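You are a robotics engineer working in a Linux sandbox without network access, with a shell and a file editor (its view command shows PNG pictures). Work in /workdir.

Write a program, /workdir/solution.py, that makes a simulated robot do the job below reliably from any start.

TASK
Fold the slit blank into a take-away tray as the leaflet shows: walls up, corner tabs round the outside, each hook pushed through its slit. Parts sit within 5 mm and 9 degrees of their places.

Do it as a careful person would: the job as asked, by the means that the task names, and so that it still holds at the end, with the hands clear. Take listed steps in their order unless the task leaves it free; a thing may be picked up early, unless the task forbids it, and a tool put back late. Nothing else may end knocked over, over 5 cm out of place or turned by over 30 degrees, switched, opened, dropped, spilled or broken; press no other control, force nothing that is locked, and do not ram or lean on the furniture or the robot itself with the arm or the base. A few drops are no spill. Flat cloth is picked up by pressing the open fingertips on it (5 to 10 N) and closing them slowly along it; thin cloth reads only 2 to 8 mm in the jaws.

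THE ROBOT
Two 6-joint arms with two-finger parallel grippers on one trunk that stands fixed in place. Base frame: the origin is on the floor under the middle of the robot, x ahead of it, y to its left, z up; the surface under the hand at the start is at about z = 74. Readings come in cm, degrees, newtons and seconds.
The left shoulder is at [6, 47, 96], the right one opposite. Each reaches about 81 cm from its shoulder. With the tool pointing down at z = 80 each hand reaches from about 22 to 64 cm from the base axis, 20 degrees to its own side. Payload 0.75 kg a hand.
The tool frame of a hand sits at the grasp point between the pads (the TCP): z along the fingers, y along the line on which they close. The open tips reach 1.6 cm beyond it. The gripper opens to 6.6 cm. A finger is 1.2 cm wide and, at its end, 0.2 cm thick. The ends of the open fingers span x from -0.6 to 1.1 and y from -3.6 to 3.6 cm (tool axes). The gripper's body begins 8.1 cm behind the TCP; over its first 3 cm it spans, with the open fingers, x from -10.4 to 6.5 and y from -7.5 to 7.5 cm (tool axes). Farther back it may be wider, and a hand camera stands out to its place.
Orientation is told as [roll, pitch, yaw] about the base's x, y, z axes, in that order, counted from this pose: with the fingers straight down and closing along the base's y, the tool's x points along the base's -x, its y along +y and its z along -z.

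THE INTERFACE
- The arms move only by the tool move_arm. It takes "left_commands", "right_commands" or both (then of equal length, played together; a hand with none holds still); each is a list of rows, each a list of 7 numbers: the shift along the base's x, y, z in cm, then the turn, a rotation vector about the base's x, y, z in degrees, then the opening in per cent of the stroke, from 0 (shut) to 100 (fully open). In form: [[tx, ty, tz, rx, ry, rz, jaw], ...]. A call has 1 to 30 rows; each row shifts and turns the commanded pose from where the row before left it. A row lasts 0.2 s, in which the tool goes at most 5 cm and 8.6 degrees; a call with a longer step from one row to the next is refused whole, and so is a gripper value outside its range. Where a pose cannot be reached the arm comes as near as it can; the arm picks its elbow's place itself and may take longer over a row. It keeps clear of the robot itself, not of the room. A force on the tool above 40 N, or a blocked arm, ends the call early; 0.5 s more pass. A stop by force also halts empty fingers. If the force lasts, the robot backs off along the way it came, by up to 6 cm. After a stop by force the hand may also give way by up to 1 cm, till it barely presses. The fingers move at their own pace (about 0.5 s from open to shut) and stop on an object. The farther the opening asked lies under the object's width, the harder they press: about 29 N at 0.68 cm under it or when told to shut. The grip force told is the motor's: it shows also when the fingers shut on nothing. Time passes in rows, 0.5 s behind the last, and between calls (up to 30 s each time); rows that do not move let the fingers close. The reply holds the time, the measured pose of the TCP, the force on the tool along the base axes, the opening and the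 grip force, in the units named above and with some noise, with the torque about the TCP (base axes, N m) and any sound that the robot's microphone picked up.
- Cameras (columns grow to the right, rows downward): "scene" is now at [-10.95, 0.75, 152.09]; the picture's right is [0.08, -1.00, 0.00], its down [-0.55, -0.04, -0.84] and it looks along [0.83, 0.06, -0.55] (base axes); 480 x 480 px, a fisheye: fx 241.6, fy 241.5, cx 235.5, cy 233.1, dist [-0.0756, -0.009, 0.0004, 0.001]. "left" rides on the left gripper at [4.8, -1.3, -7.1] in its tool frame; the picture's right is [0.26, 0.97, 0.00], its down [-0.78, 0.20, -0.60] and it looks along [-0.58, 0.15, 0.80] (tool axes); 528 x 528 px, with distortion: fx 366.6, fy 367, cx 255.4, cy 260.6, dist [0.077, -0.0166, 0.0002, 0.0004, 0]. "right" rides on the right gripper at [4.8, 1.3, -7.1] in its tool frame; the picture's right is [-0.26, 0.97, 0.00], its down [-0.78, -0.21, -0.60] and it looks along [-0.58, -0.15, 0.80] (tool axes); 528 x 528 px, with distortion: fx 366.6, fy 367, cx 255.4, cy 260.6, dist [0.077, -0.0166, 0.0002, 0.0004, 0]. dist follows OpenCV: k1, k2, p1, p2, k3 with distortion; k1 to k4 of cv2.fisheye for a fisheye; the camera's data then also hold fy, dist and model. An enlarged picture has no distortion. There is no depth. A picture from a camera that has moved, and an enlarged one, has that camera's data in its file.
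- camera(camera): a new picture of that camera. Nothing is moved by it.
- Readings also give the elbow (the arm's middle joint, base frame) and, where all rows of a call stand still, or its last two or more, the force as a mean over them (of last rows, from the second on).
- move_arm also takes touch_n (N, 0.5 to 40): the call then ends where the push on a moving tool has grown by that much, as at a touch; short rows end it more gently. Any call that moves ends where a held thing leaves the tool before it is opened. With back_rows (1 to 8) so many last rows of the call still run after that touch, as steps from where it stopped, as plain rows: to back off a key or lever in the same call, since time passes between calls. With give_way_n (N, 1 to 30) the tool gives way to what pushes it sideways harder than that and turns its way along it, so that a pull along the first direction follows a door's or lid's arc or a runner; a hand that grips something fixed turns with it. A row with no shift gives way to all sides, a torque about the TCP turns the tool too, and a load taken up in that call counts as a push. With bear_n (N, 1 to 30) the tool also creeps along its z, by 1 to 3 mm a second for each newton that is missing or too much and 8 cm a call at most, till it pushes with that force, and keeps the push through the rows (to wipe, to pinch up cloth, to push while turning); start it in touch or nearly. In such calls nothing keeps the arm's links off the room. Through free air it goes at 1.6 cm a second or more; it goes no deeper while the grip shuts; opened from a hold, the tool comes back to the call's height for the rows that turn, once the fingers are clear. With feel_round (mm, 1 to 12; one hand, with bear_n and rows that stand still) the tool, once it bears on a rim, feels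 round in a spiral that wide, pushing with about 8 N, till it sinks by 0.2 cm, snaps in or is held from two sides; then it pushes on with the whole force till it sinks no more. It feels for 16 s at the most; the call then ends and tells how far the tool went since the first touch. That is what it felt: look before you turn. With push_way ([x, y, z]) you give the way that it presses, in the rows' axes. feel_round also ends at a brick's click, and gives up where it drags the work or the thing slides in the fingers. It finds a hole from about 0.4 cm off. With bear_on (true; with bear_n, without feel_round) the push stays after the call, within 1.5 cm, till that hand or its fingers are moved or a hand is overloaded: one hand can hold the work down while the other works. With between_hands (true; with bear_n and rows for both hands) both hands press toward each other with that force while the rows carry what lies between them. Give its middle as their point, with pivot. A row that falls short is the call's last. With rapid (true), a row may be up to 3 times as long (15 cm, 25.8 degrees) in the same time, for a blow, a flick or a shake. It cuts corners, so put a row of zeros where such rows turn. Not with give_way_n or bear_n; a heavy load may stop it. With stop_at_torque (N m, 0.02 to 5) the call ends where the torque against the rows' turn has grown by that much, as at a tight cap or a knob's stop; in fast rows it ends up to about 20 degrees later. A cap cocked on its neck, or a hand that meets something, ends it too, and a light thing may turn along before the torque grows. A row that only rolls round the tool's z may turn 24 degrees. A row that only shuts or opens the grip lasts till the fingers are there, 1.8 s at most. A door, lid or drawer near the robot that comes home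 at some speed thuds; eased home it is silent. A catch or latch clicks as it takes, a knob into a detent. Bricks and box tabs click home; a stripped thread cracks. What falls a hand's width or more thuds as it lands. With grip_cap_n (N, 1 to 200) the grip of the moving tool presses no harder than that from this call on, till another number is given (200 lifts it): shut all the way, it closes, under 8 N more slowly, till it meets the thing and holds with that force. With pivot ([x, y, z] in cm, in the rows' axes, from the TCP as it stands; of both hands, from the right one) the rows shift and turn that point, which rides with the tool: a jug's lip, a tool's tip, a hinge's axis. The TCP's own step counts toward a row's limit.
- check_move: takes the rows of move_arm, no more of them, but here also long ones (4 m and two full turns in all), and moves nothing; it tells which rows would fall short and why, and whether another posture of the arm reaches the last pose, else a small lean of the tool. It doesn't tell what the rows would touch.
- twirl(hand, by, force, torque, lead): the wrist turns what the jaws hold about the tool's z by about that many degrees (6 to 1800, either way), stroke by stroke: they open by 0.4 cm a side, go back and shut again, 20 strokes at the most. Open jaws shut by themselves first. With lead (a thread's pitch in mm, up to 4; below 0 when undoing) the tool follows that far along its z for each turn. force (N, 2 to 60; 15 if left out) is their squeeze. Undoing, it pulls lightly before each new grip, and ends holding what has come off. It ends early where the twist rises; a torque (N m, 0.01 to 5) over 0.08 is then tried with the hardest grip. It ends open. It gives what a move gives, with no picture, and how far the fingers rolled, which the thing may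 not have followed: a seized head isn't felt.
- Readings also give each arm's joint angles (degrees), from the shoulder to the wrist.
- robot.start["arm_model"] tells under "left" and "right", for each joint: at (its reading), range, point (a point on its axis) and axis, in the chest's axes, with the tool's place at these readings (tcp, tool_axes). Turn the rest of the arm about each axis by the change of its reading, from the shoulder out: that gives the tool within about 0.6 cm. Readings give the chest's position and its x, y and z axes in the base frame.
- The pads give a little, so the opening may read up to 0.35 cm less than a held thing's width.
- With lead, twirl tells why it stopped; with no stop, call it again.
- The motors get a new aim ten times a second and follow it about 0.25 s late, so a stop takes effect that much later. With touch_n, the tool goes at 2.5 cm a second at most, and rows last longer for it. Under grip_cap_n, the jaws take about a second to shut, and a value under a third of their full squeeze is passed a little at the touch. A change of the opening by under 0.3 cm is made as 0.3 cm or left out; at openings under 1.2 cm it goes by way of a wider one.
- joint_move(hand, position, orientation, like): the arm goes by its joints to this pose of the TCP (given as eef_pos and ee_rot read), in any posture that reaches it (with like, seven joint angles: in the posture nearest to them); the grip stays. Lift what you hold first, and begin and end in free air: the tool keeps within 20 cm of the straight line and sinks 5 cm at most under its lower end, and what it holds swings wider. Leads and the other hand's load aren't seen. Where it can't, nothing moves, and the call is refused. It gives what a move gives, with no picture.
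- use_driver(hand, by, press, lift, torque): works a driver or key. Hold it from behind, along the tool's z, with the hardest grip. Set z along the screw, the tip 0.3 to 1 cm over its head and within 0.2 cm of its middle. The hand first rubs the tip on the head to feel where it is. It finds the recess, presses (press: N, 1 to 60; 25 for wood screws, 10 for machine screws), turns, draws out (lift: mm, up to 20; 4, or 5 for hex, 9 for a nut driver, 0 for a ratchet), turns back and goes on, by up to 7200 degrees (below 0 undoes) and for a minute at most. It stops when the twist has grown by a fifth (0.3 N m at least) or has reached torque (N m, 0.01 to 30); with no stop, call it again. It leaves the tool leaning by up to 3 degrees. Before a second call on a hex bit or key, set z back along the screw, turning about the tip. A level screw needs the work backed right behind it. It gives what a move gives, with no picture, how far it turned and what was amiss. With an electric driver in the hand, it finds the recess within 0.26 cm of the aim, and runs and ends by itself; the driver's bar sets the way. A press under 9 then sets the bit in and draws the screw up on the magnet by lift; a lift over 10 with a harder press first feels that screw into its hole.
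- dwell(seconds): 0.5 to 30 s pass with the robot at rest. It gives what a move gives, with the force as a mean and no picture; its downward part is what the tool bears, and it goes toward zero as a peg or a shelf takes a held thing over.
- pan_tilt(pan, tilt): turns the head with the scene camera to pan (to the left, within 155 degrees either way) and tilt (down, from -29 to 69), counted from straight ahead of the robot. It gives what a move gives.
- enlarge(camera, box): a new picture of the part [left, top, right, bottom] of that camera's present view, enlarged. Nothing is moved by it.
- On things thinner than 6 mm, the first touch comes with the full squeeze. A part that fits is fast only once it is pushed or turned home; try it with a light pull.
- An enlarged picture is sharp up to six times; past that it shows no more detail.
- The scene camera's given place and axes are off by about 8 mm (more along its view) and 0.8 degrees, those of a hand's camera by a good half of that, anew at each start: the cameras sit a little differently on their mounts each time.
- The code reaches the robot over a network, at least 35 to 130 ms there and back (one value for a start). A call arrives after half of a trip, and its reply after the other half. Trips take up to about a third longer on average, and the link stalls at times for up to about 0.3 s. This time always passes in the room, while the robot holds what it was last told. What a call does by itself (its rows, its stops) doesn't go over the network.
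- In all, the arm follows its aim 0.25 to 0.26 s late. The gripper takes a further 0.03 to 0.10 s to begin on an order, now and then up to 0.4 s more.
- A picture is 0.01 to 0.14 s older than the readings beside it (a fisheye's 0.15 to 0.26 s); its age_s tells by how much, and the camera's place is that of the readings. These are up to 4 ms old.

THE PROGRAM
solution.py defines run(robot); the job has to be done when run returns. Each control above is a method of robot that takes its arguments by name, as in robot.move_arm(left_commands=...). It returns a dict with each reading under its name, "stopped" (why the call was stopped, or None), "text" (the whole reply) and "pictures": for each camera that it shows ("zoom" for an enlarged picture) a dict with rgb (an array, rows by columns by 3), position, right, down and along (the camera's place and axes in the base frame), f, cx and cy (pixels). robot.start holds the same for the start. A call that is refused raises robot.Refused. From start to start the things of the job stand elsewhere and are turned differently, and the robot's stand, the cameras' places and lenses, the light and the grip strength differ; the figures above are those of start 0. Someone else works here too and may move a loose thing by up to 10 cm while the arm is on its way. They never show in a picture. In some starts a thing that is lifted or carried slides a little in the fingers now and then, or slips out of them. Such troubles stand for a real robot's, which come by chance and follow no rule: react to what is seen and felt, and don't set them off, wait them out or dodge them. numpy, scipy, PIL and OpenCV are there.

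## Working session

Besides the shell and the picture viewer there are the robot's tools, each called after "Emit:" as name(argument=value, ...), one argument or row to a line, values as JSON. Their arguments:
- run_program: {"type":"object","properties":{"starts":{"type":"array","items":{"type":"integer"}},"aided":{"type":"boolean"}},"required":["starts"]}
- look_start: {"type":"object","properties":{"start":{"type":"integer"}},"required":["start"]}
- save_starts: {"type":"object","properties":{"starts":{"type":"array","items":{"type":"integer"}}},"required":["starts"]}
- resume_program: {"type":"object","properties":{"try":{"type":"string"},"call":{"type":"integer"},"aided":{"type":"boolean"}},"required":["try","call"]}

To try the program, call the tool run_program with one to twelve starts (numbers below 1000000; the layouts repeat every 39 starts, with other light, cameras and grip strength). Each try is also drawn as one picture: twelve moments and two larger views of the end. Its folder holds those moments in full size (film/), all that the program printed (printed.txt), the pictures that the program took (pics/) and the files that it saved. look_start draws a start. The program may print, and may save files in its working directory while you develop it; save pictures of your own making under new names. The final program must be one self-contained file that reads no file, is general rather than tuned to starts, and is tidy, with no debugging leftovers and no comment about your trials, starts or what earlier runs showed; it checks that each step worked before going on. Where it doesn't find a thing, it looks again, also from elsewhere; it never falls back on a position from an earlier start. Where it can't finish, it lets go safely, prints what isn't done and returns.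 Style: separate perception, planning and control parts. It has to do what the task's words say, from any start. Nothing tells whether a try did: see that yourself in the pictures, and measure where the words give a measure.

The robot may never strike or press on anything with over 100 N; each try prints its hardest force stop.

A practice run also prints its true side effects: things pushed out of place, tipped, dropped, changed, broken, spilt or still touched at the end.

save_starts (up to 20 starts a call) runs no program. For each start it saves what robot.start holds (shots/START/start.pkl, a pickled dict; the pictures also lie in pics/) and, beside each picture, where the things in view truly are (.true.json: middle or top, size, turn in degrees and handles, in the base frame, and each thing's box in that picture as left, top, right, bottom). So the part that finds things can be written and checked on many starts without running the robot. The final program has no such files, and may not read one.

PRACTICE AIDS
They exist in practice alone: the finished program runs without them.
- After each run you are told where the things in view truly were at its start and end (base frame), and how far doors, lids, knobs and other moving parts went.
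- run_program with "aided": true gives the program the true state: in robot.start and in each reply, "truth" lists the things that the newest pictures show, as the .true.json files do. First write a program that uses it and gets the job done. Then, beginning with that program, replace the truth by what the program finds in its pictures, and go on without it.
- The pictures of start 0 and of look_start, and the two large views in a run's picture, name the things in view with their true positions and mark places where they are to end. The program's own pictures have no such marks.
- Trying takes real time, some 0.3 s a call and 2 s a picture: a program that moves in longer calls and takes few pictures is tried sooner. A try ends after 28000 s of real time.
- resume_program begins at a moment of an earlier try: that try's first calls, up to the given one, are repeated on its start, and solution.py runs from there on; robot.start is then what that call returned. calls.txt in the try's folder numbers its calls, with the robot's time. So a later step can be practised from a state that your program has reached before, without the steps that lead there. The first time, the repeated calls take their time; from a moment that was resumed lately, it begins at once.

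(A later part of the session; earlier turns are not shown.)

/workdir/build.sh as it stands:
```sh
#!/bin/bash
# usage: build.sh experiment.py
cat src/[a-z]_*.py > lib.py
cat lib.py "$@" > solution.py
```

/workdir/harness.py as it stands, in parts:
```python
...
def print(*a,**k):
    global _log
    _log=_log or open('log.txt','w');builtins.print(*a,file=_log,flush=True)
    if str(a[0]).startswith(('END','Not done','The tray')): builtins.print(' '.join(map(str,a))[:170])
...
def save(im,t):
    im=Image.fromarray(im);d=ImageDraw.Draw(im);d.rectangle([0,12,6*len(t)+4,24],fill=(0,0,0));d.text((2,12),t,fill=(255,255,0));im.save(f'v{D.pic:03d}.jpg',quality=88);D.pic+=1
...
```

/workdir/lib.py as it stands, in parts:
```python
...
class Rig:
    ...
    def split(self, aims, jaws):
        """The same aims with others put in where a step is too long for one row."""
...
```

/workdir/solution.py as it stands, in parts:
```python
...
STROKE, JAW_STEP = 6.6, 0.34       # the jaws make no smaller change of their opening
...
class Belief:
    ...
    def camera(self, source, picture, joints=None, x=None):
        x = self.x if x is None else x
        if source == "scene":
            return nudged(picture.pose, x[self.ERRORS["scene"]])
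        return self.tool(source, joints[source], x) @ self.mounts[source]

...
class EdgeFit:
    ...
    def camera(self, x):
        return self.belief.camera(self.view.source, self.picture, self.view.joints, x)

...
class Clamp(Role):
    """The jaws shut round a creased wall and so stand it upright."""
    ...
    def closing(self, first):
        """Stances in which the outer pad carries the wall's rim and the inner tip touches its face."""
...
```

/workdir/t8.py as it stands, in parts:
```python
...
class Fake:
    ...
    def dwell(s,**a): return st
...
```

```bash
cd /workdir && cat > seq.py <<'EOF'
import sys,glob,os
run='runs/'+sys.argv[1]
L=[l.split() for l in open(run+'/calls.txt')]
pics=sorted(glob.glob(run+'/pics/*.png'),key=lambda f:int(os.path.basename(f).split('_')[0]))
pics=[os.path.basename(p)[:-4] for p in pics if not os.path.basename(p).startswith('000')]
print(len(pics),pics[:8],sum(l[3] in('camera','enlarge') for l in L))
t=0;line='';k=0
for n,T,_,c in L:
    d=float(T)-t;t=float(T)
    if c=='move_arm': line+=' %.1f'%d
    elif c in('camera','enlarge'):
        p=pics[k] if k<len(pics) else '?';k+=1
        if c=='enlarge': print(line);line='[%s]'%n
        else: line+=' '+p.split('_')[1][0].upper()+p.split('_')[0]
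print(line)
EOF
python3 seq.py 079_start101 | cut -c1-520
```

```text
130 ['002_left', '004_right', '011_scene', '012_zoom', '016_left', '027_right', '054_scene', '055_zoom'] 130
 L002 R004 2.7 2.8 S011
[10] 7.0 L016 1.8 0.8 0.8 1.2 1.2 1.2 3.0 R027 1.5 0.8 0.8 1.2 1.1 1.2 5.4 2.4 1.2 1.2 1.4 1.2 1.4 1.2 0.9 1.2 1.2 3.4 1.3 2.4 S054
[45] 4.6 R059 1.2 R062 1.4 R066 0.9 0.7 0.8 0.8 0.8 0.8 0.7 0.8 1.2 1.2 4.6 L082 1.7 0.8 0.8 1.2 1.1 1.2 6.7 3.0 2.6 1.4 1.2 4.0 0.8 L102 1.1 1.6 1.2 2.4 1.1 1.8 S111
[93] 7.0 L116 1.8 0.8 0.7 1.2 1.3 1.1 5.3 R126 1.7 0.8 0.8 1.2 1.2 1.1 4.2 1.2 1.2 1.4 1.2 1.3 1.2 1.0 1.0 1.2 2.2 1.1 2.6 S150
[127] 5.5 L154 1.1 1.0 0.8 0.9 2.9 0.8 0.8 1.2 2.4 R166 1.7 0.8 0.8 1.2 1.2 1.2 6.6 3.0 2.6 1.4 1.2 4.0 1.3 R185 1.1 1.4 1.4 2.0 1.4 2.0 S194
[166] 6.8 1.4 L199 1.5 1.0 0.7 1.0 1.6 0.8 1.2 1.3 2.4 R211 1.4 0.7 3.2 4.0 2.8 1.0 R221 1.5 0.9 1.4 1.4 2.4 1.2 2.0 S231
[200] 2.6 R235 1.4 1.0 0.8 1.0 0.8 0.7 1.2 2.2 L245 1.4 0.8 2.3 4.1 2.8 1.0 L255 1.2 0.9 1.4 1.4 2.2 1.2 2.2 S265
[232] 2.5 R269 1.4 1.0 0.9 0.9 0.8 0.8 1.2 6.6 1.2 L281 1.7 0.8 0.8 1.2 1.2 1.1 6.6 3.0 2.8 1.4 1.1 4.0 0.8 L298 1.2 1.3 1.4 4.2 1.2 2.0 S307
[271] 9.4 1.7 L312 1.7 0.8 0.8 1.2 1.2 1.1 6.7 2.1 R323 1.7 0.8 0.7 1.2 1.2 1.3 4.4 1.2 1.1 1.4 1.2 1.4 1.2 0.9 1.0 1.2 3.2 1.2 3.0 S345
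[307] 6.2 L349 0.9 1.0 0.8 1.0 0.7 0.8 1.2 6.6 R359 1.6 0.9 0.8 1.1 1.2 1.2 6.6 3.0 2.6 1.4 1.2 4.0 0.8 R377 1.2 1.3 1.2 2.6 1.2 2.8 S385
[345] 6.9 2.8 R390 1.1 0.8 0.8 1.0 1.3 1.0 1.4 0.8 1.2 2.8 S402
[362] 5.6 L406 1.2 1.0 1.0 1.0 2.3 0.8 0.8 1.3 1.2 1.2 1.0 1.0 1.3 0.8 1.2 3.2 S424
[384] 4.6 L428 1.7 0.8 0.8 1.2 1.1 1.2 5.6 R437 1.7 0.8 0.8 1.2 1.2 1.2 3.8 1.2 1.1 1.4 1.2 1.4 1.2 0.9 1.0 1.2 3.6 1.2 2.2 S459
[418] 6.5 R463 1.1 1.0 0.8 0.9 2.2 0.8 0.9 1.2 1.2 1.2 1.1 1.0 1.3 0.8 1.2 3.0 S481
[440] 7.0 2.9 L486 1.4 1.0 0.8 1.2 1.7 0.8 1.2 1.4 1.2 1.2 3.2 R499 0.9 R502 1.1 R505 0.9 0.8 1.0 4.6 2.1 0.8 1.2 1.3 R517 1.6 4.7 R521 0.9 1.0 R525 0.9 1.6 1.6 1.2 1.0 1.2 1.3 R534 1.6 0.9 1.0 1.4 1.2 1.4 1.4 3.2 S545
[502] 3.5 L549 1.0 1.0 0.8 1.1 1.6 0.8 5.8 1.3 1.2 1.2 1.2 6.6 0.7 R564 1.5 1.0 R568 0.9 0.8 0.8 0.9 0.7 1.7 1.5 1.7 1.0 1.2 1.3 R582 1.6 2.2 R586 0.9 1.1 R590 1.9 1.8 1.2 2.0 1.0 1.1 1.3 R599 1.3 1.1 1.0 1.3 1.4 1.8 1.2 3.4 S609
[565] 7.0 5.0 R614 1.5 0.9 0.8 1.0 0.8 0.8 1.2 1.1 1.2 4.0 L626 1.0 L629 1.2 L632 0.9 0.8 0.8 0.8 1.0 4.3 2.2 1.0 1.2 1.3 L646 1.5 6.6 0.8 L651 1.5 0.7 L655 1.1 0.8 0.7 1.7 1.7 1.7 1.1 1.2 1.3 L666 1.5 6.6 4.2 L672 1.1 1.0 L676 2.9 1.8 1.2 1.9 1.0 1.2 1.3 L685 1.3 1.0 0.9 1.4 1.4 2.4 1.2 2.2 S695
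[649] 5.7 L699 1.8 0.8 0.9 1.1 1.2 1.4 6.7 2.0 R709 1.9 0.8 0.8 1.1 1.2 1.2 2.2 1.2 1.2 1.4 1.1 1.4 1.2 1.0 1.0 1.4 3.1 1.2 2.2 S731
[684] 7.1 2.8 R736 1.4 1.0 0.8 0.9 1.6 0.8 1.3 1.2 1.2 1.2 6.6 L749 0.9 L752 1.3 L755 0.9 0.8 0.9 0.9 0.8 1.0 4.3 2.2 1.0 1.3 1.3 L770 1.8 6.6 2.6 L775 1.4 0.8 L779 0.9 0.8 0.8 0.9 0.9 1.5 1.7 1.7 1.0 1.2 1.3 L792 1.5 1.9 L796 1.1 1.1 L800 2.7 1.8 1.2 2.0 0.9 1.2 0.8 L809 1.5 1.0 1.0 1.4 1.2 3.6 1.2 2.9 S820
[771] 7.9 L824 1.8 0.8 0.8 1.1 1.2 1.2 6.6 4.4 R834 1.8 0.8 0.8 1.2 1.3 1.2 4.0 1.2 1.2 1.4 1.3 1.4 1.2 1.0 0.9 1.2 2.4 1.2 2.4 S855
[806] 4.4 L859 1.0 1.0 0.8 1.0 0.8 0.8 1.2 1.2 1.2 6.6 R871 1.0 R874 1.1 R877 0.9 0.8 0.8 0.7 0.8 1.0 4.6 2.3 1.0 1.1 1.3 R891 1.5 6.6 2.0 R896 1.7 0.7 R900 1.0 0.8 0.8 0.8 0.8 1.7 1.8 1.1 1.0 1.2 1.3 R914 1.3 1.0 1.0 1.4 1.3 2.7 1.3 3.2 S924
[874] 7.2 3.3 L929 1.4 1.0 0.8 1.0 0.8 0.7 1.2 1.2 1.2 6.8 2.0 R942 0.9 1.0 R946 2.6 1.7 1.4 2.0 1.0 1.2 1.2 R955 1.3 1.0 0.9 1.4 1.2 3.0 1.4 3.4 S965
[915]
```

```bash
cd /workdir && cmp solution.py old/solution_078.py && sed -n 84,100p runs/075_start73/calls.txt && cat > probe.py <<'EOF'


def run(robot):
    def show(r,t):
        print(t,r['right_eef_pos'],r['right_ee_rot'],'F',r['right_wrist_force'],'T',r['right_torque'],'w',r['right_opening'],r['right_gripper_force'],(r.get('stopped') or '')[:80])
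    show(robot.start,'start');print(robot.start['right_joint angles'])
    show(robot.dwell(seconds=.5),'dwell')
    robot.camera(camera='right')
    gaps=[g for _,g in Clamp(('end',1),-5,90).closing(28)];print(np.round(gaps,2))
    for w in (gaps[0]+.8,gaps[0]+.4,gaps[0],gaps[0]-.35):
        show(robot.move_arm(right_commands=[[0,0,0,0,0,0,100*w/STROKE]]*3),'%.2f'%w)
    robot.camera(camera='right')
EOF
./build.sh probe.py
```

```text
84 132.5 s move_arm
85 133.9 s move_arm
86 135.8 s move_arm
87 136.9 s dwell
88 137.0 s camera
89 137.6 s enlarge
90 143.1 s move_arm
91 144.2 s dwell
92 144.3 s camera
93 145.4 s move_arm
94 146.4 s move_arm
95 147.2 s move_arm
96 148.4 s move_arm
97 149.4 s move_arm
98 151.1 s move_arm
99 151.9 s move_arm
100 153.1 s move_arm
```

Emit:
resume_program(
  try="075_start73",
  call=95,
)

```text
start 73: the program ran to its end; ended at 154 s after 7 calls; force stops 0; side effects: hooked tray right is still touched; picture: runs/080_start73/film.png
truly, at the start (base frame, cm): slit tray blank middle [39.9, 11.9, 74.1], turned -76.0 degrees; slit tray blank front right corner tab middle [31.2, -7.5, 74.1], turned to 0.0 degrees (shut 90.0, open 0.0); slit tray blank front right hook middle [31.8, -9.6, 74.1], turned to 0.0 degrees (shut 90.0, open 0.0); slit tray blank right end wall middle [43.8, -4.6, 74.1], turned to 0.0 degrees (shut 90.0, open 0.0); slit tray blank left end wall middle [35.9, 28.4, 74.1], turned to 0.0 degrees (shut 90.0, open 0.0); slit tray blank front side wall middle [27.4, 8.9, 74.1], turned to 0.0 degrees (shut 90.0, open 0.0); slit tray blank back left hook middle [48.0, 33.4, 74.1], turned to 0.0 degrees (shut 90.0, open 0.0); slit tray blank back left corner tab middle [48.5, 31.3, 74.1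], turned to 0.0 degrees (shut 90.0, open 0.0); slit tray blank back right corner tab middle [56.4, -1.4, 74.1], turned to 0.0 degrees (shut 90.0, open 0.0); slit tray blank back right hook middle [56.9, -3.6, 74.1], turned to 0.0 degrees (shut 90.0, open 0.0); slit tray blank back side wall middle [52.3, 14.9, 74.1], turned to 0.0 degrees (shut 90.0, open 0.0); tray leaflet middle [69.4, 27.2, 87.3], turned -95.0 degrees
truly, at the end (base frame, cm): slit tray blank middle [37.8, -5.5, 74.1], turned -83.0 degrees; slit tray blank right end wall middle [39.8, -22.1, 75.0], turned to 28.2 degrees (shut 90.0, open 0.0); slit tray blank front right corner tab middle [26.9, -23.5, 74.9], turned to 30.3 degrees (shut 90.0, open 0.0); slit tray blank front right hook middle [27.2, -25.3, 76.0], turned to -0.0 degrees (shut 90.0, open 0.0); slit tray blank front side wall middle [25.1, -6.9, 74.1], turned to 0.4 degrees (shut 90.0, open 0.0); slit tray blank back side wall middle [50.5, -4.0, 74.1], turned to 0.4 degrees (shut 90.0, open 0.0); slit tray blank left end wall middle [35.8, 11.4, 74.1], turned to 0.1 degrees (shut 90.0, open 0.0); slit tray blank front left corner tab middle [23.0, 9.7, 74.1], turned to 0.0 degrees (shut 90.0, open 0.0); slit tray blank back left hook middle [48.4, 14.9, 74.1], turned to -0.0 degrees (shut 90.0, open 0.0); slit tray blank back left corner tab middle [48.7, 12.8, 74.1], turned to -0.0 degrees (shut 90.0, open 0.0); tray leaflet middle [69.4, 27.2, 87.3], turned -95.0 degrees
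truly, parts that move: slit tray blank front right corner tab turns from 90 (shut) to 0 (open) degrees: 0 at the start, 0 to 57.5 on the way, 30.3 at the end; slit tray blank front right hook turns from 90 (shut) to 0 (open) degrees: 0 at the start, 0 to 0 on the way, -0 at the end; slit tray blank right end wall turns from 90 (shut) to 0 (open) degrees: 0 at the start, 0 to 54.2 on the way, 28.2 at the end; slit tray blank left end wall turns from 90 (shut) to 0 (open) degrees: 0 at the start, 0 to 1.4 on the way, 0.1 at the end; slit tray blank front side wall turns from 90 (shut) to 0 (open) degrees: 0 at the start, 0 to 0.4 on the way, 0.4 at the end; slit tray blank back left hook turns from 90 (shut) to 0 (open) degrees: 0 at the start, 0 to 0 on the way, -0 at the end; slit tray blank back left corner tab turns from 90 (shut) to 0 (open) degrees: 0 at the start, 0 to 0 on the way, -0 at the end; slit tray blank back right corner tab turns from 90 (shut) to 0 (open) degrees: 0 at the start, 0 to 57.6 on the way, 30.3 at the end
start [34.76, -22.94, 76.2] [-2.1, -0.5, -176.0] F [-5.3, -4.9, 4.4] T [-0.13, 0.22, -0.03] w 4.8 0.1 
[38.9, 27.1, 0.0, 115.4, 3.3, 36.6, -147.8]
dwell [34.78, -22.93, 76.2] [-2.1, -0.4, -176.0] F [-5.1, -4.3, 4.0] T [-0.11, 0.25, -0.04] w 4.8 0.1 
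[3.27 2.93 2.58 2.24 1.9  1.55 1.21 0.87 0.53 0.18]
4.07 [34.81, -22.97, 76.2] [-2.0, -0.3, -176.0] F [-4.3, -4.0, 3.6] T [-0.09, 0.26, 0.0] w 4.1 0.0 
3.67 [34.92, -22.85, 76.2] [-2.3, 0.0, -176.1] F [-5.0, -4.4, 1.3] T [0.14, -0.21, 0.07] w 3.7 0.0 
3.27 [34.92, -22.85, 76.2] [-2.3, 0.0, -176.1] F [-4.5, -4.4, 1.6] T [0.08, -0.22, 0.07] w 3.3 0.0 
2.92 [34.92, -22.85, 76.2] [-2.3, 0.0, -176.1] F [-3.6, -3.3, 1.3] T [0.13, -0.15, 0.05] w 2.96 1.3
```

```bash
cd /workdir && ls runs/080_start73/pics && python3 -c "
from PIL import Image;import glob
F=sorted(glob.glob('runs/080_start73/pics/*right.png'))[-2:]
im=Image.new('RGB',(1056,528))
for k,f in enumerate(F): im.paste(Image.open(f),(528*k,0))
im.save('m0.png');print(F)"; grep -n "^TIP\|^WALL\|^CARD\|^TABLE\|PAD_SLOPE =\|JAW_STEP =" -A0 src/*.py
```

```text
119_right.json
119_right.png
125_right.json
125_right.png
['runs/080_start73/pics/119_right.png', 'runs/080_start73/pics/125_right.png']
src/a_geom.py:21:TABLE = 74.0
--
src/a_geom.py:130:STROKE, JAW_STEP = 6.6, 0.34       # the jaws make no smaller change of their opening
src/a_geom.py:131:TIP = vec(0.42, 0.0, 1.55)          # middle of the shut fingertips, tool frame
src/a_geom.py:132:TIP_HALF_WIDTH, TIP_THICKNESS = 0.5, 0.16
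--
src/b_blank.py:6:CARD = 0.16
--
src/b_blank.py:8:WALL, END_HALF_WIDTH, HOOK_LENGTH, HOOK_MIDDLE = 3.79, 10.8, 1.1, 12.9
```

View /workdir/m0.png

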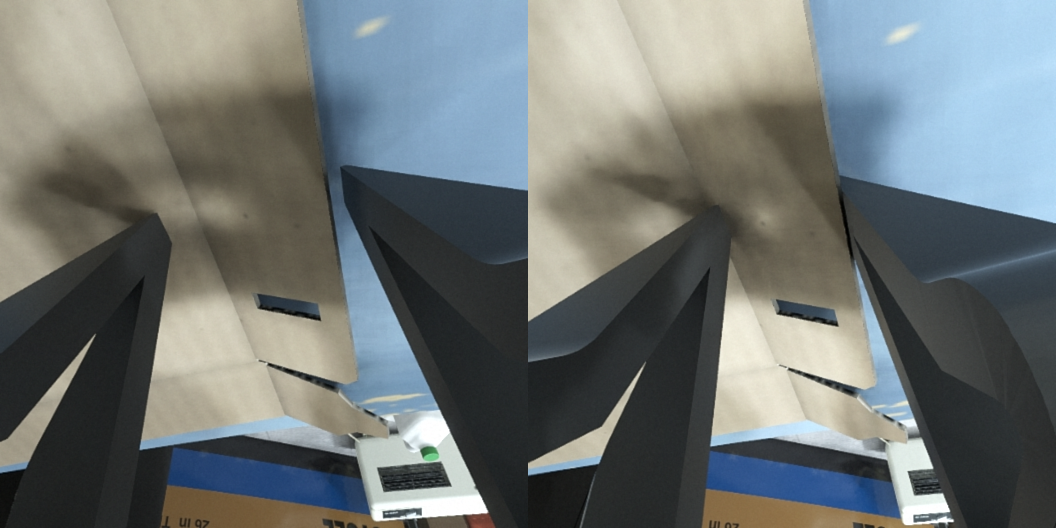

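```bash
cd /workdir && ./build.sh && cmp solution.py old/solution_078.py && echo restored
```

```text
restored
```

Emit:
run_program(
  starts=[112,113,114,115,116,3900,78001,117003,156005,390007,585015,780017],
  aided=false,
)

```text
start 112: the program ran to its end; ended at 1330 s after 884 calls; force stops 0; side effects: none; picture: runs/081_start112/film.png
truly, at the start (base frame, cm): slit tray blank middle [39.9, 11.9, 74.1], turned -77.0 degrees; slit tray blank front right corner tab middle [31.2, -7.5, 74.1], turned to 0.0 degrees (shut 90.0, open 0.0); slit tray blank front right hook middle [31.8, -9.6, 74.1], turned to 0.0 degrees (shut 90.0, open 0.0); slit tray blank front side wall middle [27.4, 8.9, 74.1], turned to 0.0 degrees (shut 90.0, open 0.0); slit tray blank left end wall middle [35.9, 28.4, 74.1], turned to 0.0 degrees (shut 90.0, open 0.0); slit tray blank right end wall middle [43.8, -4.6, 74.1], turned to 0.0 degrees (shut 90.0, open 0.0); slit tray blank back left hook middle [48.0, 33.4, 74.1], turned to 0.0 degrees (shut 90.0, open 0.0); slit tray blank back left corner tab middle [48.5, 31.3, 74.1], turned to 0.0 degrees (shut 90.0, open 0.0); slit tray blank back side wall middle [52.3, 14.9, 74.1], turned to 0.0 degrees (shut 90.0, open 0.0); slit tray blank back right corner tab middle [56.4, -1.4, 74.1], turned to 0.0 degrees (shut 90.0, open 0.0); tray leaflet middle [69.4, 27.2, 87.3], turned -95.0 degrees; slit tray blank back right hook middle [56.9, -3.6, 74.1], turned to 0.0 degrees (shut 90.0, open 0.0)
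truly, at the end (base frame, cm): slit tray blank middle [37.2, -1.8, 74.1], turned -71.0 degrees; slit tray blank front right corner tab middle [33.3, -19.3, 76.1], turned to 89.3 degrees (shut 90.0, open 0.0); slit tray blank front right hook middle [34.8, -18.3, 76.1], turned to 90.2 degrees (shut 90.0, open 0.0); slit tray blank back left corner tab middle [41.1, 15.7, 76.1], turned to 89.9 degrees (shut 90.0, open 0.0); slit tray blank back left hook middle [39.7, 14.7, 76.1], turned to 90.1 degrees (shut 90.0, open 0.0); slit tray blank right end wall middle [42.1, -16.0, 76.0], turned to 89.4 degrees (shut 90.0, open 0.0); slit tray blank left end wall middle [32.3, 12.5, 76.0], turned to 89.4 degrees (shut 90.0, open 0.0); slit tray blank front left hook middle [25.1, 9.7, 76.1], turned to 95.2 degrees (shut 90.0, open 0.0); slit tray blank front left corner tab middle [23.4, 9.6, 76.1], turned to 89.7 degrees (shut 90.0, open 0.0); slit tray blank back right hook middle [49.3, -13.3, 76.1], turned to 92.9 degrees (shut 90.0, open 0.0); slit tray blank back right corner tab middle [51.0, -13.2, 76.1], turned to 90.1 degrees (shut 90.0, open 0.0); slit tray blank front side wall middle [26.9, -5.3, 76.0], turned to 90.4 degrees (shut 90.0, open 0.0); tray leaflet middle [69.4, 27.2, 87.3], turned -95.0 degrees; slit tray blank back side wall middle [47.5, 1.7, 76.0], turned to 90.9 degrees (shut 90.0, open 0.0)
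truly, parts that move: slit tray blank front right corner tab turns from 90 (shut) to 0 (open) degrees: 0 at the start, 0 to 90.2 on the way, 89.3 at the end; slit tray blank front right hook turns from 90 (shut) to 0 (open) degrees: 0 at the start, 0 to 172 on the way, 90.2 at the end; slit tray blank front side wall turns from 90 (shut) to 0 (open) degrees: 0 at the start, 0 to 90.9 on the way, 90.4 at the end; slit tray blank left end wall turns from 90 (shut) to 0 (open) degrees: 0 at the start, -0.6 to 165.1 on the way, 89.4 at the end; slit tray blank right end wall turns from 90 (shut) to 0 (open) degrees: 0 at the start, 0 to 169.6 on the way, 89.4 at the end; slit tray blank back left hook turns from 90 (shut) to 0 (open) degrees: 0 at the start, 0 to 172 on the way, 90.1 at the end; slit tray blank back left corner tab turns from 90 (shut) to 0 (open) degrees: 0 at the start, 0 to 90.3 on the way, 89.9 at the end; slit tray blank back side wall turns from 90 (shut) to 0 (open) degrees: 0 at the start, 0 to 90.9 on the way, 90.9 at the end
The tray is folded and all four hooks hold.

start 113: the program ran to its end; ended at 1318 s after 899 calls; force stops 0; side effects: none; picture: runs/081_start113/film.png
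truly, at the start (base frame, cm): slit tray blank middle [41.0, 9.5, 74.1], turned -109.0 degrees; slit tray blank right end wall middle [35.5, -6.6, 74.1], turned to 0.0 degrees (shut 90.0, open 0.0); slit tray blank back right corner tab middle [47.7, -10.6, 74.1], turned to 0.0 degrees (shut 90.0, open 0.0); slit tray blank back right hook middle [47.0, -12.7, 74.1], turned to 0.0 degrees (shut 90.0, open 0.0); slit tray blank front left corner tab middle [34.2, 29.6, 74.1], turned to 0.0 degrees (shut 90.0, open 0.0); slit tray blank front left hook middle [34.9, 31.6, 74.1], turned to 0.0 degrees (shut 90.0, open 0.0); slit tray blank front side wall middle [28.9, 13.6, 74.1], turned to 0.0 degrees (shut 90.0, open 0.0); slit tray blank left end wall middle [46.4, 25.5, 74.1], turned to 0.0 degrees (shut 90.0, open 0.0); slit tray blank back side wall middle [53.1, 5.3, 74.1], turned to 0.0 degrees (shut 90.0, open 0.0); slit tray blank back left corner tab middle [58.6, 21.2, 74.1], turned to 0.0 degrees (shut 90.0, open 0.0); slit tray blank back left hook middle [59.3, 23.3, 74.1], turned to 0.0 degrees (shut 90.0, open 0.0); tray leaflet middle [73.6, 10.4, 87.3], turned -98.0 degrees
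truly, at the end (base frame, cm): slit tray blank middle [35.2, 2.0, 74.1], turned -91.0 degrees; slit tray blank front left corner tab middle [26.0, 17.4, 76.1], turned to 89.6 degrees (shut 90.0, open 0.0); slit tray blank front left hook middle [27.6, 16.9, 76.1], turned to 92.5 degrees (shut 90.0, open 0.0); slit tray blank left end wall middle [35.3, 17.1, 76.0], turned to 89.4 degrees (shut 90.0, open 0.0); slit tray blank front right corner tab middle [25.6, -13.2, 76.1], turned to 89.6 degrees (shut 90.0, open 0.0); slit tray blank right end wall middle [35.0, -13.1, 76.0], turned to 89.4 degrees (shut 90.0, open 0.0); slit tray blank back left hook middle [43.0, 16.7, 76.1], turned to 90.1 degrees (shut 90.0, open 0.0); slit tray blank front right hook middle [27.3, -12.7, 76.1], turned to 92.4 degrees (shut 90.0, open 0.0); slit tray blank back left corner tab middle [44.7, 17.2, 76.1], turned to 89.9 degrees (shut 90.0, open 0.0); slit tray blank back right hook middle [42.7, -12.9, 76.1], turned to 92.5 degrees (shut 90.0, open 0.0); slit tray blank back right corner tab middle [44.4, -13.4, 76.1], turned to 90.1 degrees (shut 90.0, open 0.0); slit tray blank front side wall middle [24.3, 2.1, 76.0], turned to 90.4 degrees (shut 90.0, open 0.0); slit tray blank back side wall middle [46.0, 1.9, 76.0], turned to 90.9 degrees (shut 90.0, open 0.0)
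truly, parts that move: slit tray blank right end wall turns from 90 (shut) to 0 (open) degrees: 0 at the start, 0 to 172 on the way, 89.4 at the end; slit tray blank back right corner tab turns from 90 (shut) to 0 (open) degrees: 0 at the start, 0 to 90.2 on the way, 90.1 at the end; slit tray blank back right hook turns from 90 (shut) to 0 (open) degrees: 0 at the start, -0.8 to 172 on the way, 92.5 at the end; slit tray blank front left corner tab turns from 90 (shut) to 0 (open) degrees: 0 at the start, 0 to 90.4 on the way, 89.6 at the end; slit tray blank front left hook turns from 90 (shut) to 0 (open) degrees: 0 at the start, 0 to 172 on the way, 92.5 at the end; slit tray blank front side wall turns from 90 (shut) to 0 (open) degrees: 0 at the start, 0 to 90.9 on the way, 90.4 at the end; slit tray blank left end wall turns from 90 (shut) to 0 (open) degrees: 0 at the start, 0 to 172 on the way, 89.4 at the end; slit tray blank back side wall turns from 90 (shut) to 0 (open) degrees: 0 at the start, 0 to 90.9 on the way, 90.9 at the end
Trying again: stopped in row 1 (left hand): the held thing left the tool; the commanded pose is now the measured one
Trying again: a pose was out of reach
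The tray is folded and all four hooks hold.

start 114: the program ran to its end; ended at 1537 s after 1018 calls; force stops 0; side effects: none; picture: runs/081_start114/film.png
truly, at the start (base frame, cm): slit tray blank middle [28.7, 4.1, 74.1], turned -81.0 degrees; slit tray blank right end wall middle [31.4, -12.6, 74.1], turned to 0.0 degrees (shut 90.0, open 0.0); slit tray blank back left hook middle [38.6, 24.9, 74.1], turned to 0.0 degrees (shut 90.0, open 0.0); slit tray blank back right corner tab middle [44.1, -10.5, 74.1], turned to 0.0 degrees (shut 90.0, open 0.0); slit tray blank back left corner tab middle [38.9, 22.8, 74.1], turned to 0.0 degrees (shut 90.0, open 0.0); slit tray blank back right hook middle [44.4, -12.7, 74.1], turned to 0.0 degrees (shut 90.0, open 0.0); slit tray blank left end wall middle [26.1, 20.9, 74.1], turned to 0.0 degrees (shut 90.0, open 0.0); slit tray blank back side wall middle [41.4, 6.1, 74.1], turned to 0.0 degrees (shut 90.0, open 0.0); tray leaflet middle [66.9, 9.4, 87.3], turned -70.0 degrees
truly, at the end (base frame, cm): slit tray blank middle [37.2, -0.8, 74.1], turned -71.0 degrees; slit tray blank front right corner tab middle [33.4, -18.3, 76.1], turned to 89.5 degrees (shut 90.0, open 0.0); slit tray blank front right hook middle [34.8, -17.3, 76.1], turned to 89.9 degrees (shut 90.0, open 0.0); slit tray blank back left corner tab middle [41.0, 16.8, 76.1], turned to 90.0 degrees (shut 90.0, open 0.0); slit tray blank back left hook middle [39.6, 15.8, 76.1], turned to 93.2 degrees (shut 90.0, open 0.0); slit tray blank left end wall middle [32.2, 13.5, 76.0], turned to 89.5 degrees (shut 90.0, open 0.0); slit tray blank right end wall middle [42.1, -15.0, 76.0], turned to 89.5 degrees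 (shut 90.0, open 0.0); slit tray blank front left hook middle [25.0, 10.7, 76.1], turned to 90.3 degrees (shut 90.0, open 0.0); slit tray blank front left corner tab middle [23.3, 10.6, 76.1], turned to 89.4 degrees (shut 90.0, open 0.0); slit tray blank back right hook middle [49.3, -12.2, 76.1], turned to 90.1 degrees (shut 90.0, open 0.0); slit tray blank back right corner tab middle [51.1, -12.1, 76.1], turned to 90.2 degrees (shut 90.0, open 0.0); slit tray blank front side wall middle [26.9, -4.3, 76.0], turned to 90.3 degrees (shut 90.0, open 0.0); slit tray blank back side wall middle [47.4, 2.8, 76.0], turned to 90.9 degrees (shut 90.0, open 0.0); tray leaflet middle [66.9, 9.4, 87.3], turned -70.0 degrees
truly, parts that move: slit tray blank right end wall turns from 90 (shut) to 0 (open) degrees: 0 at the start, -0.5 to 165.4 on the way, 89.5 at the end; slit tray blank back left hook turns from 90 (shut) to 0 (open) degrees: 0 at the start, 0 to 172 on the way, 93.2 at the end; slit tray blank back right corner tab turns from 90 (shut) to 0 (open) degrees: 0 at the start, 0 to 90.3 on the way, 90.2 at the end; slit tray blank back left corner tab turns from 90 (shut) to 0 (open) degrees: 0 at the start, 0 to 90.4 on the way, 90 at the end; slit tray blank back right hook turns from 90 (shut) to 0 (open) degrees: 0 at the start, 0 to 172 on the way, 90.1 at the end; slit tray blank left end wall turns from 90 (shut) to 0 (open) degrees: 0 at the start, 0 to 172 on the way, 89.5 at the end; slit tray blank back side wall turns from 90 (shut) to 0 (open) degrees: 0 at the start, 0 to 90.9 on the way, 90.9 at the end; slit tray blank front left corner tab turns from 90 (shut) to 0 (open) degrees: 0 at the start, 0 to 90.2 on the way, 89.4 at the end
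The tray is folded and all four hooks hold.

start 115: the program ran to its end; ended at 1519 s after 999 calls; force stops 0; side effects: none; picture: runs/081_start115/film.png
truly, at the start (base frame, cm): slit tray blank middle [37.6, -0.1, 74.1], turned -117.0 degrees; slit tray blank back right hook middle [40.3, -22.9, 74.1], turned to 0.0 degrees (shut 90.0, open 0.0); slit tray blank back right corner tab middle [41.3, -21.0, 74.1], turned to 0.0 degrees (shut 90.0, open 0.0); slit tray blank right end wall middle [29.8, -15.2, 74.1], turned to 0.0 degrees (shut 90.0, open 0.0); slit tray blank front side wall middle [26.2, 5.7, 74.1], turned to 0.0 degrees (shut 90.0, open 0.0); slit tray blank back side wall middle [48.9, -6.0, 74.1], turned to 0.0 degrees (shut 90.0, open 0.0); slit tray blank front left corner tab middle [33.8, 20.8, 74.1], turned to 0.0 degrees (shut 90.0, open 0.0); slit tray blank front left hook middle [34.9, 22.7, 74.1], turned to 0.0 degrees (shut 90.0, open 0.0); slit tray blank left end wall middle [45.4, 14.9, 74.1], turned to 0.0 degrees (shut 90.0, open 0.0); slit tray blank back left corner tab middle [56.8, 8.9, 74.1], turned to 0.0 degrees (shut 90.0, open 0.0); slit tray blank back left hook middle [57.8, 10.9, 74.1], turned to 0.0 degrees (shut 90.0, open 0.0)
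truly, at the end (base frame, cm): slit tray blank middle [35.0, -0.7, 74.1], turned -96.0 degrees; slit tray blank right end wall middle [33.4, -15.7, 76.0], turned to 89.4 degrees (shut 90.0, open 0.0); slit tray blank front left corner tab middle [27.3, 15.5, 76.1], turned to 89.3 degrees (shut 90.0, open 0.0); slit tray blank front left hook middle [28.9, 14.9, 76.1], turned to 94.1 degrees (shut 90.0, open 0.0); slit tray blank front right hook middle [25.7, -14.7, 76.1], turned to 92.9 degrees (shut 90.0, open 0.0); slit tray blank front right corner tab middle [24.0, -15.0, 76.1], turned to 89.5 degrees (shut 90.0, open 0.0); slit tray blank back right hook middle [41.0, -16.3, 76.1], turned to 90.6 degrees (shut 90.0, open 0.0); slit tray blank back right corner tab middle [42.7, -16.9, 76.1], turned to 89.8 degrees (shut 90.0, open 0.0); slit tray blank left end wall middle [36.6, 14.3, 76.0], turned to 89.4 degrees (shut 90.0, open 0.0); slit tray blank back left hook middle [44.2, 13.2, 76.1], turned to 90.5 degrees (shut 90.0, open 0.0); slit tray blank back left corner tab middle [45.9, 13.5, 76.1], turned to 90.1 degrees (shut 90.0, open 0.0); slit tray blank front side wall middle [24.2, 0.4, 76.0], turned to 90.4 degrees (shut 90.0, open 0.0); slit tray blank back side wall middle [45.8, -1.9, 76.0], turned to 90.9 degrees (shut 90.0, open 0.0)
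truly, parts that move: slit tray blank back right hook turns from 90 (shut) to 0 (open) degrees: 0 at the start, -0.1 to 172 on the way, 90.6 at the end; slit tray blank back right corner tab turns from 90 (shut) to 0 (open) degrees: 0 at the start, 0 to 90.2 on the way, 89.8 at the end; slit tray blank right end wall turns from 90 (shut) to 0 (open) degrees: 0 at the start, 0 to 171.3 on the way, 89.4 at the end; slit tray blank front side wall turns from 90 (shut) to 0 (open) degrees: 0 at the start, 0 to 90.9 on the way, 90.4 at the end; slit tray blank back side wall turns from 90 (shut) to 0 (open) degrees: 0 at the start, 0 to 90.9 on the way, 90.9 at the end; slit tray blank front left corner tab turns from 90 (shut) to 0 (open) degrees: 0 at the start, 0 to 90.1 on the way, 89.3 at the end; slit tray blank front left hook turns from 90 (shut) to 0 (open) degrees: 0 at the start, 0 to 172 on the way, 94.1 at the end; slit tray blank left end wall turns from 90 (shut) to 0 (open) degrees: 0 at the start, -1.2 to 170.9 on the way, 89.4 at the end
Trying again: stopped in row 10 (left hand): the held thing left the tool; the commanded pose is now the measured one
Trying again: the left hand does not see the blank where it was
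The tray is folded and all four hooks hold.

start 116: the program ran to its end; ended at 1420 s after 922 calls; force stops 0; side effects: none; picture: runs/081_start116/film.png
truly, at the start (base frame, cm): slit tray blank middle [42.7, 8.9, 74.1], turned -99.0 degrees; slit tray blank left end wall middle [45.5, 25.6, 74.1], turned to 0.0 degrees (shut 90.0, open 0.0); slit tray blank front left corner tab middle [32.7, 27.6, 74.1], turned to 0.0 degrees (shut 90.0, open 0.0); slit tray blank back left hook middle [58.5, 25.5, 74.1], turned to 0.0 degrees (shut 90.0, open 0.0); slit tray blank back left corner tab middle [58.2, 23.3, 74.1], turned to 0.0 degrees (shut 90.0, open 0.0); slit tray blank right end wall middle [39.9, -7.9, 74.1], turned to 0.0 degrees (shut 90.0, open 0.0); slit tray blank front right corner tab middle [27.2, -5.6, 74.1], turned to 0.0 degrees (shut 90.0, open 0.0); slit tray blank front side wall middle [30.1, 11.0, 74.1], turned to 0.0 degrees (shut 90.0, open 0.0); slit tray blank back right corner tab middle [52.7, -9.8, 74.1], turned to 0.0 degrees (shut 90.0, open 0.0); slit tray blank back right hook middle [52.3, -12.0, 74.1], turned to 0.0 degrees (shut 90.0, open 0.0); slit tray blank back side wall middle [55.3, 6.8, 74.1], turned to 0.0 degrees (shut 90.0, open 0.0); tray leaflet middle [77.9, 17.9, 87.3], turned -90.0 degrees
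truly, at the end (base frame, cm): slit tray blank middle [37.2, 2.8, 74.1], turned -84.0 degrees; slit tray blank left end wall middle [35.5, 17.8, 76.0], turned to 89.5 degrees (shut 90.0, open 0.0); slit tray blank front left hook middle [27.9, 16.7, 76.1], turned to 92.3 degrees (shut 90.0, open 0.0); slit tray blank front left corner tab middle [26.2, 17.0, 76.1], turned to 89.7 degrees (shut 90.0, open 0.0); slit tray blank back left hook middle [43.2, 18.4, 76.1], turned to 92.9 degrees (shut 90.0, open 0.0); slit tray blank back left corner tab middle [44.8, 19.1, 76.1], turned to 90.0 degrees (shut 90.0, open 0.0); slit tray blank front right corner tab middle [29.5, -13.4, 76.1], turned to 89.3 degrees (shut 90.0, open 0.0); slit tray blank front right hook middle [31.2, -12.8, 76.1], turned to 90.3 degrees (shut 90.0, open 0.0); slit tray blank right end wall middle [38.8, -12.1, 76.0], turned to 89.4 degrees (shut 90.0, open 0.0); slit tray blank back right hook middle [46.4, -11.0, 76.1], turned to 89.8 degrees (shut 90.0, open 0.0); slit tray blank back right corner tab middle [48.1, -11.3, 76.1], turned to 90.2 degrees (shut 90.0, open 0.0); slit tray blank front side wall middle [26.3, 1.6, 76.0], turned to 90.3 degrees (shut 90.0, open 0.0); slit tray blank back side wall middle [48.0, 4.0, 76.0], turned to 90.9 degrees (shut 90.0, open 0.0)
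truly, parts that move: slit tray blank left end wall turns from 90 (shut) to 0 (open) degrees: 0 at the start, 0 to 166.1 on the way, 89.5 at the end; slit tray blank front left corner tab turns from 90 (shut) to 0 (open) degrees: 0 at the start, 0 to 90.5 on the way, 89.7 at the end; slit tray blank back left hook turns from 90 (shut) to 0 (open) degrees: 0 at the start, -2 to 172 on the way, 92.9 at the end; slit tray blank back left corner tab turns from 90 (shut) to 0 (open) degrees: 0 at the start, 0 to 90.3 on the way, 90 at the end; slit tray blank right end wall turns from 90 (shut) to 0 (open) degrees: 0 at the start, 0 to 169.9 on the way, 89.4 at the end; slit tray blank front right corner tab turns from 90 (shut) to 0 (open) degrees: 0 at the start, 0 to 90.3 on the way, 89.3 at the end; slit tray blank front side wall turns from 90 (shut) to 0 (open) degrees: 0 at the start, 0 to 90.9 on the way, 90.3 at the end; slit tray blank back right corner tab turns from 90 (shut) to 0 (open) degrees: 0 at the start, 0 to 90.3 on the way, 90.2 at the end
The tray is folded and all four hooks hold.

start 3900: the program ran to its end; ended at 1357 s after 880 calls; force stops 0; side effects: none; picture: runs/081_start3900/film.png
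truly, at the start (base frame, cm): slit tray blank middle [37.1, 12.6, 74.1], turned -69.0 degrees; slit tray blank front right corner tab middle [31.1, -7.8, 74.1], turned to 0.0 degrees (shut 90.0, open 0.0); slit tray blank front right hook middle [31.9, -9.8, 74.1], turned to 0.0 degrees (shut 90.0, open 0.0); slit tray blank front side wall middle [25.2, 8.0, 74.1], turned to 0.0 degrees (shut 90.0, open 0.0); slit tray blank back left hook middle [42.3, 35.0, 74.1], turned to 0.0 degrees (shut 90.0, open 0.0); slit tray blank back left corner tab middle [43.1, 32.9, 74.1], turned to 0.0 degrees (shut 90.0, open 0.0); slit tray blank right end wall middle [43.2, -3.2, 74.1], turned to 0.0 degrees (shut 90.0, open 0.0); slit tray blank left end wall middle [31.0, 28.4, 74.1], turned to 0.0 degrees (shut 90.0, open 0.0); slit tray blank back right corner tab middle [55.2, 1.5, 74.1], turned to 0.0 degrees (shut 90.0, open 0.0); slit tray blank back side wall middle [49.0, 17.2, 74.1], turned to 0.0 degrees (shut 90.0, open 0.0); slit tray blank back right hook middle [56.0, -0.5, 74.1], turned to 0.0 degrees (shut 90.0, open 0.0); tray leaflet middle [66.5, 14.8, 87.3], turned -75.0 degrees
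truly, at the end (base frame, cm): slit tray blank middle [35.2, -0.6, 74.1], turned -85.0 degrees; slit tray blank front right corner tab middle [27.3, -16.7, 76.1], turned to 89.3 degrees (shut 90.0, open 0.0); slit tray blank front right hook middle [28.9, -16.1, 76.1], turned to 94.0 degrees (shut 90.0, open 0.0); slit tray blank right end wall middle [36.6, -15.6, 76.0], turned to 89.4 degrees (shut 90.0, open 0.0); slit tray blank left end wall middle [33.8, 14.4, 76.0], turned to 89.5 degrees (shut 90.0, open 0.0); slit tray blank front left hook middle [26.1, 13.4, 76.1], turned to 95.3 degrees (shut 90.0, open 0.0); slit tray blank front left corner tab middle [24.4, 13.8, 76.1], turned to 89.7 degrees (shut 90.0, open 0.0); slit tray blank back left hook middle [41.5, 14.9, 76.1], turned to 94.1 degrees (shut 90.0, open 0.0); slit tray blank back left corner tab middle [43.1, 15.5, 76.1], turned to 90.0 degrees (shut 90.0, open 0.0); slit tray blank back right hook middle [44.3, -14.6, 76.1], turned to 95.5 degrees (shut 90.0, open 0.0); slit tray blank back right corner tab middle [45.9, -14.9, 76.1], turned to 90.0 degrees (shut 90.0, open 0.0); slit tray blank front side wall middle [24.3, -1.6, 76.0], turned to 90.4 degrees (shut 90.0, open 0.0); slit tray blank back side wall middle [46.0, 0.4, 76.0], turned to 90.9 degrees (shut 90.0, open 0.0); tray leaflet middle [66.5, 14.8, 87.3], turned -75.0 degrees
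truly, parts that move: slit tray blank front right corner tab turns from 90 (shut) to 0 (open) degrees: 0 at the start, 0 to 90.1 on the way, 89.3 at the end; slit tray blank front right hook turns from 90 (shut) to 0 (open) degrees: 0 at the start, 0 to 172 on the way, 94 at the end; slit tray blank front side wall turns from 90 (shut) to 0 (open) degrees: 0 at the start, 0 to 90.9 on the way, 90.4 at the end; slit tray blank back left hook turns from 90 (shut) to 0 (open) degrees: 0 at the start, 0 to 172 on the way, 94.1 at the end; slit tray blank back left corner tab turns from 90 (shut) to 0 (open) degrees: 0 at the start, 0 to 90.3 on the way, 90 at the end; slit tray blank right end wall turns from 90 (shut) to 0 (open) degrees: 0 at the start, 0 to 172 on the way, 89.4 at the end; slit tray blank left end wall turns from 90 (shut) to 0 (open) degrees: 0 at the start, -1.4 to 169.3 on the way, 89.5 at the end; slit tray blank back right corner tab turns from 90 (shut) to 0 (open) degrees: 0 at the start, 0 to 90.1 on the way, 90 at the end
The tray is folded and all four hooks hold.

start 78001: the program ran to its end; ended at 1460 s after 994 calls; force stops 0; side effects: none; picture: runs/081_start78001/film.png
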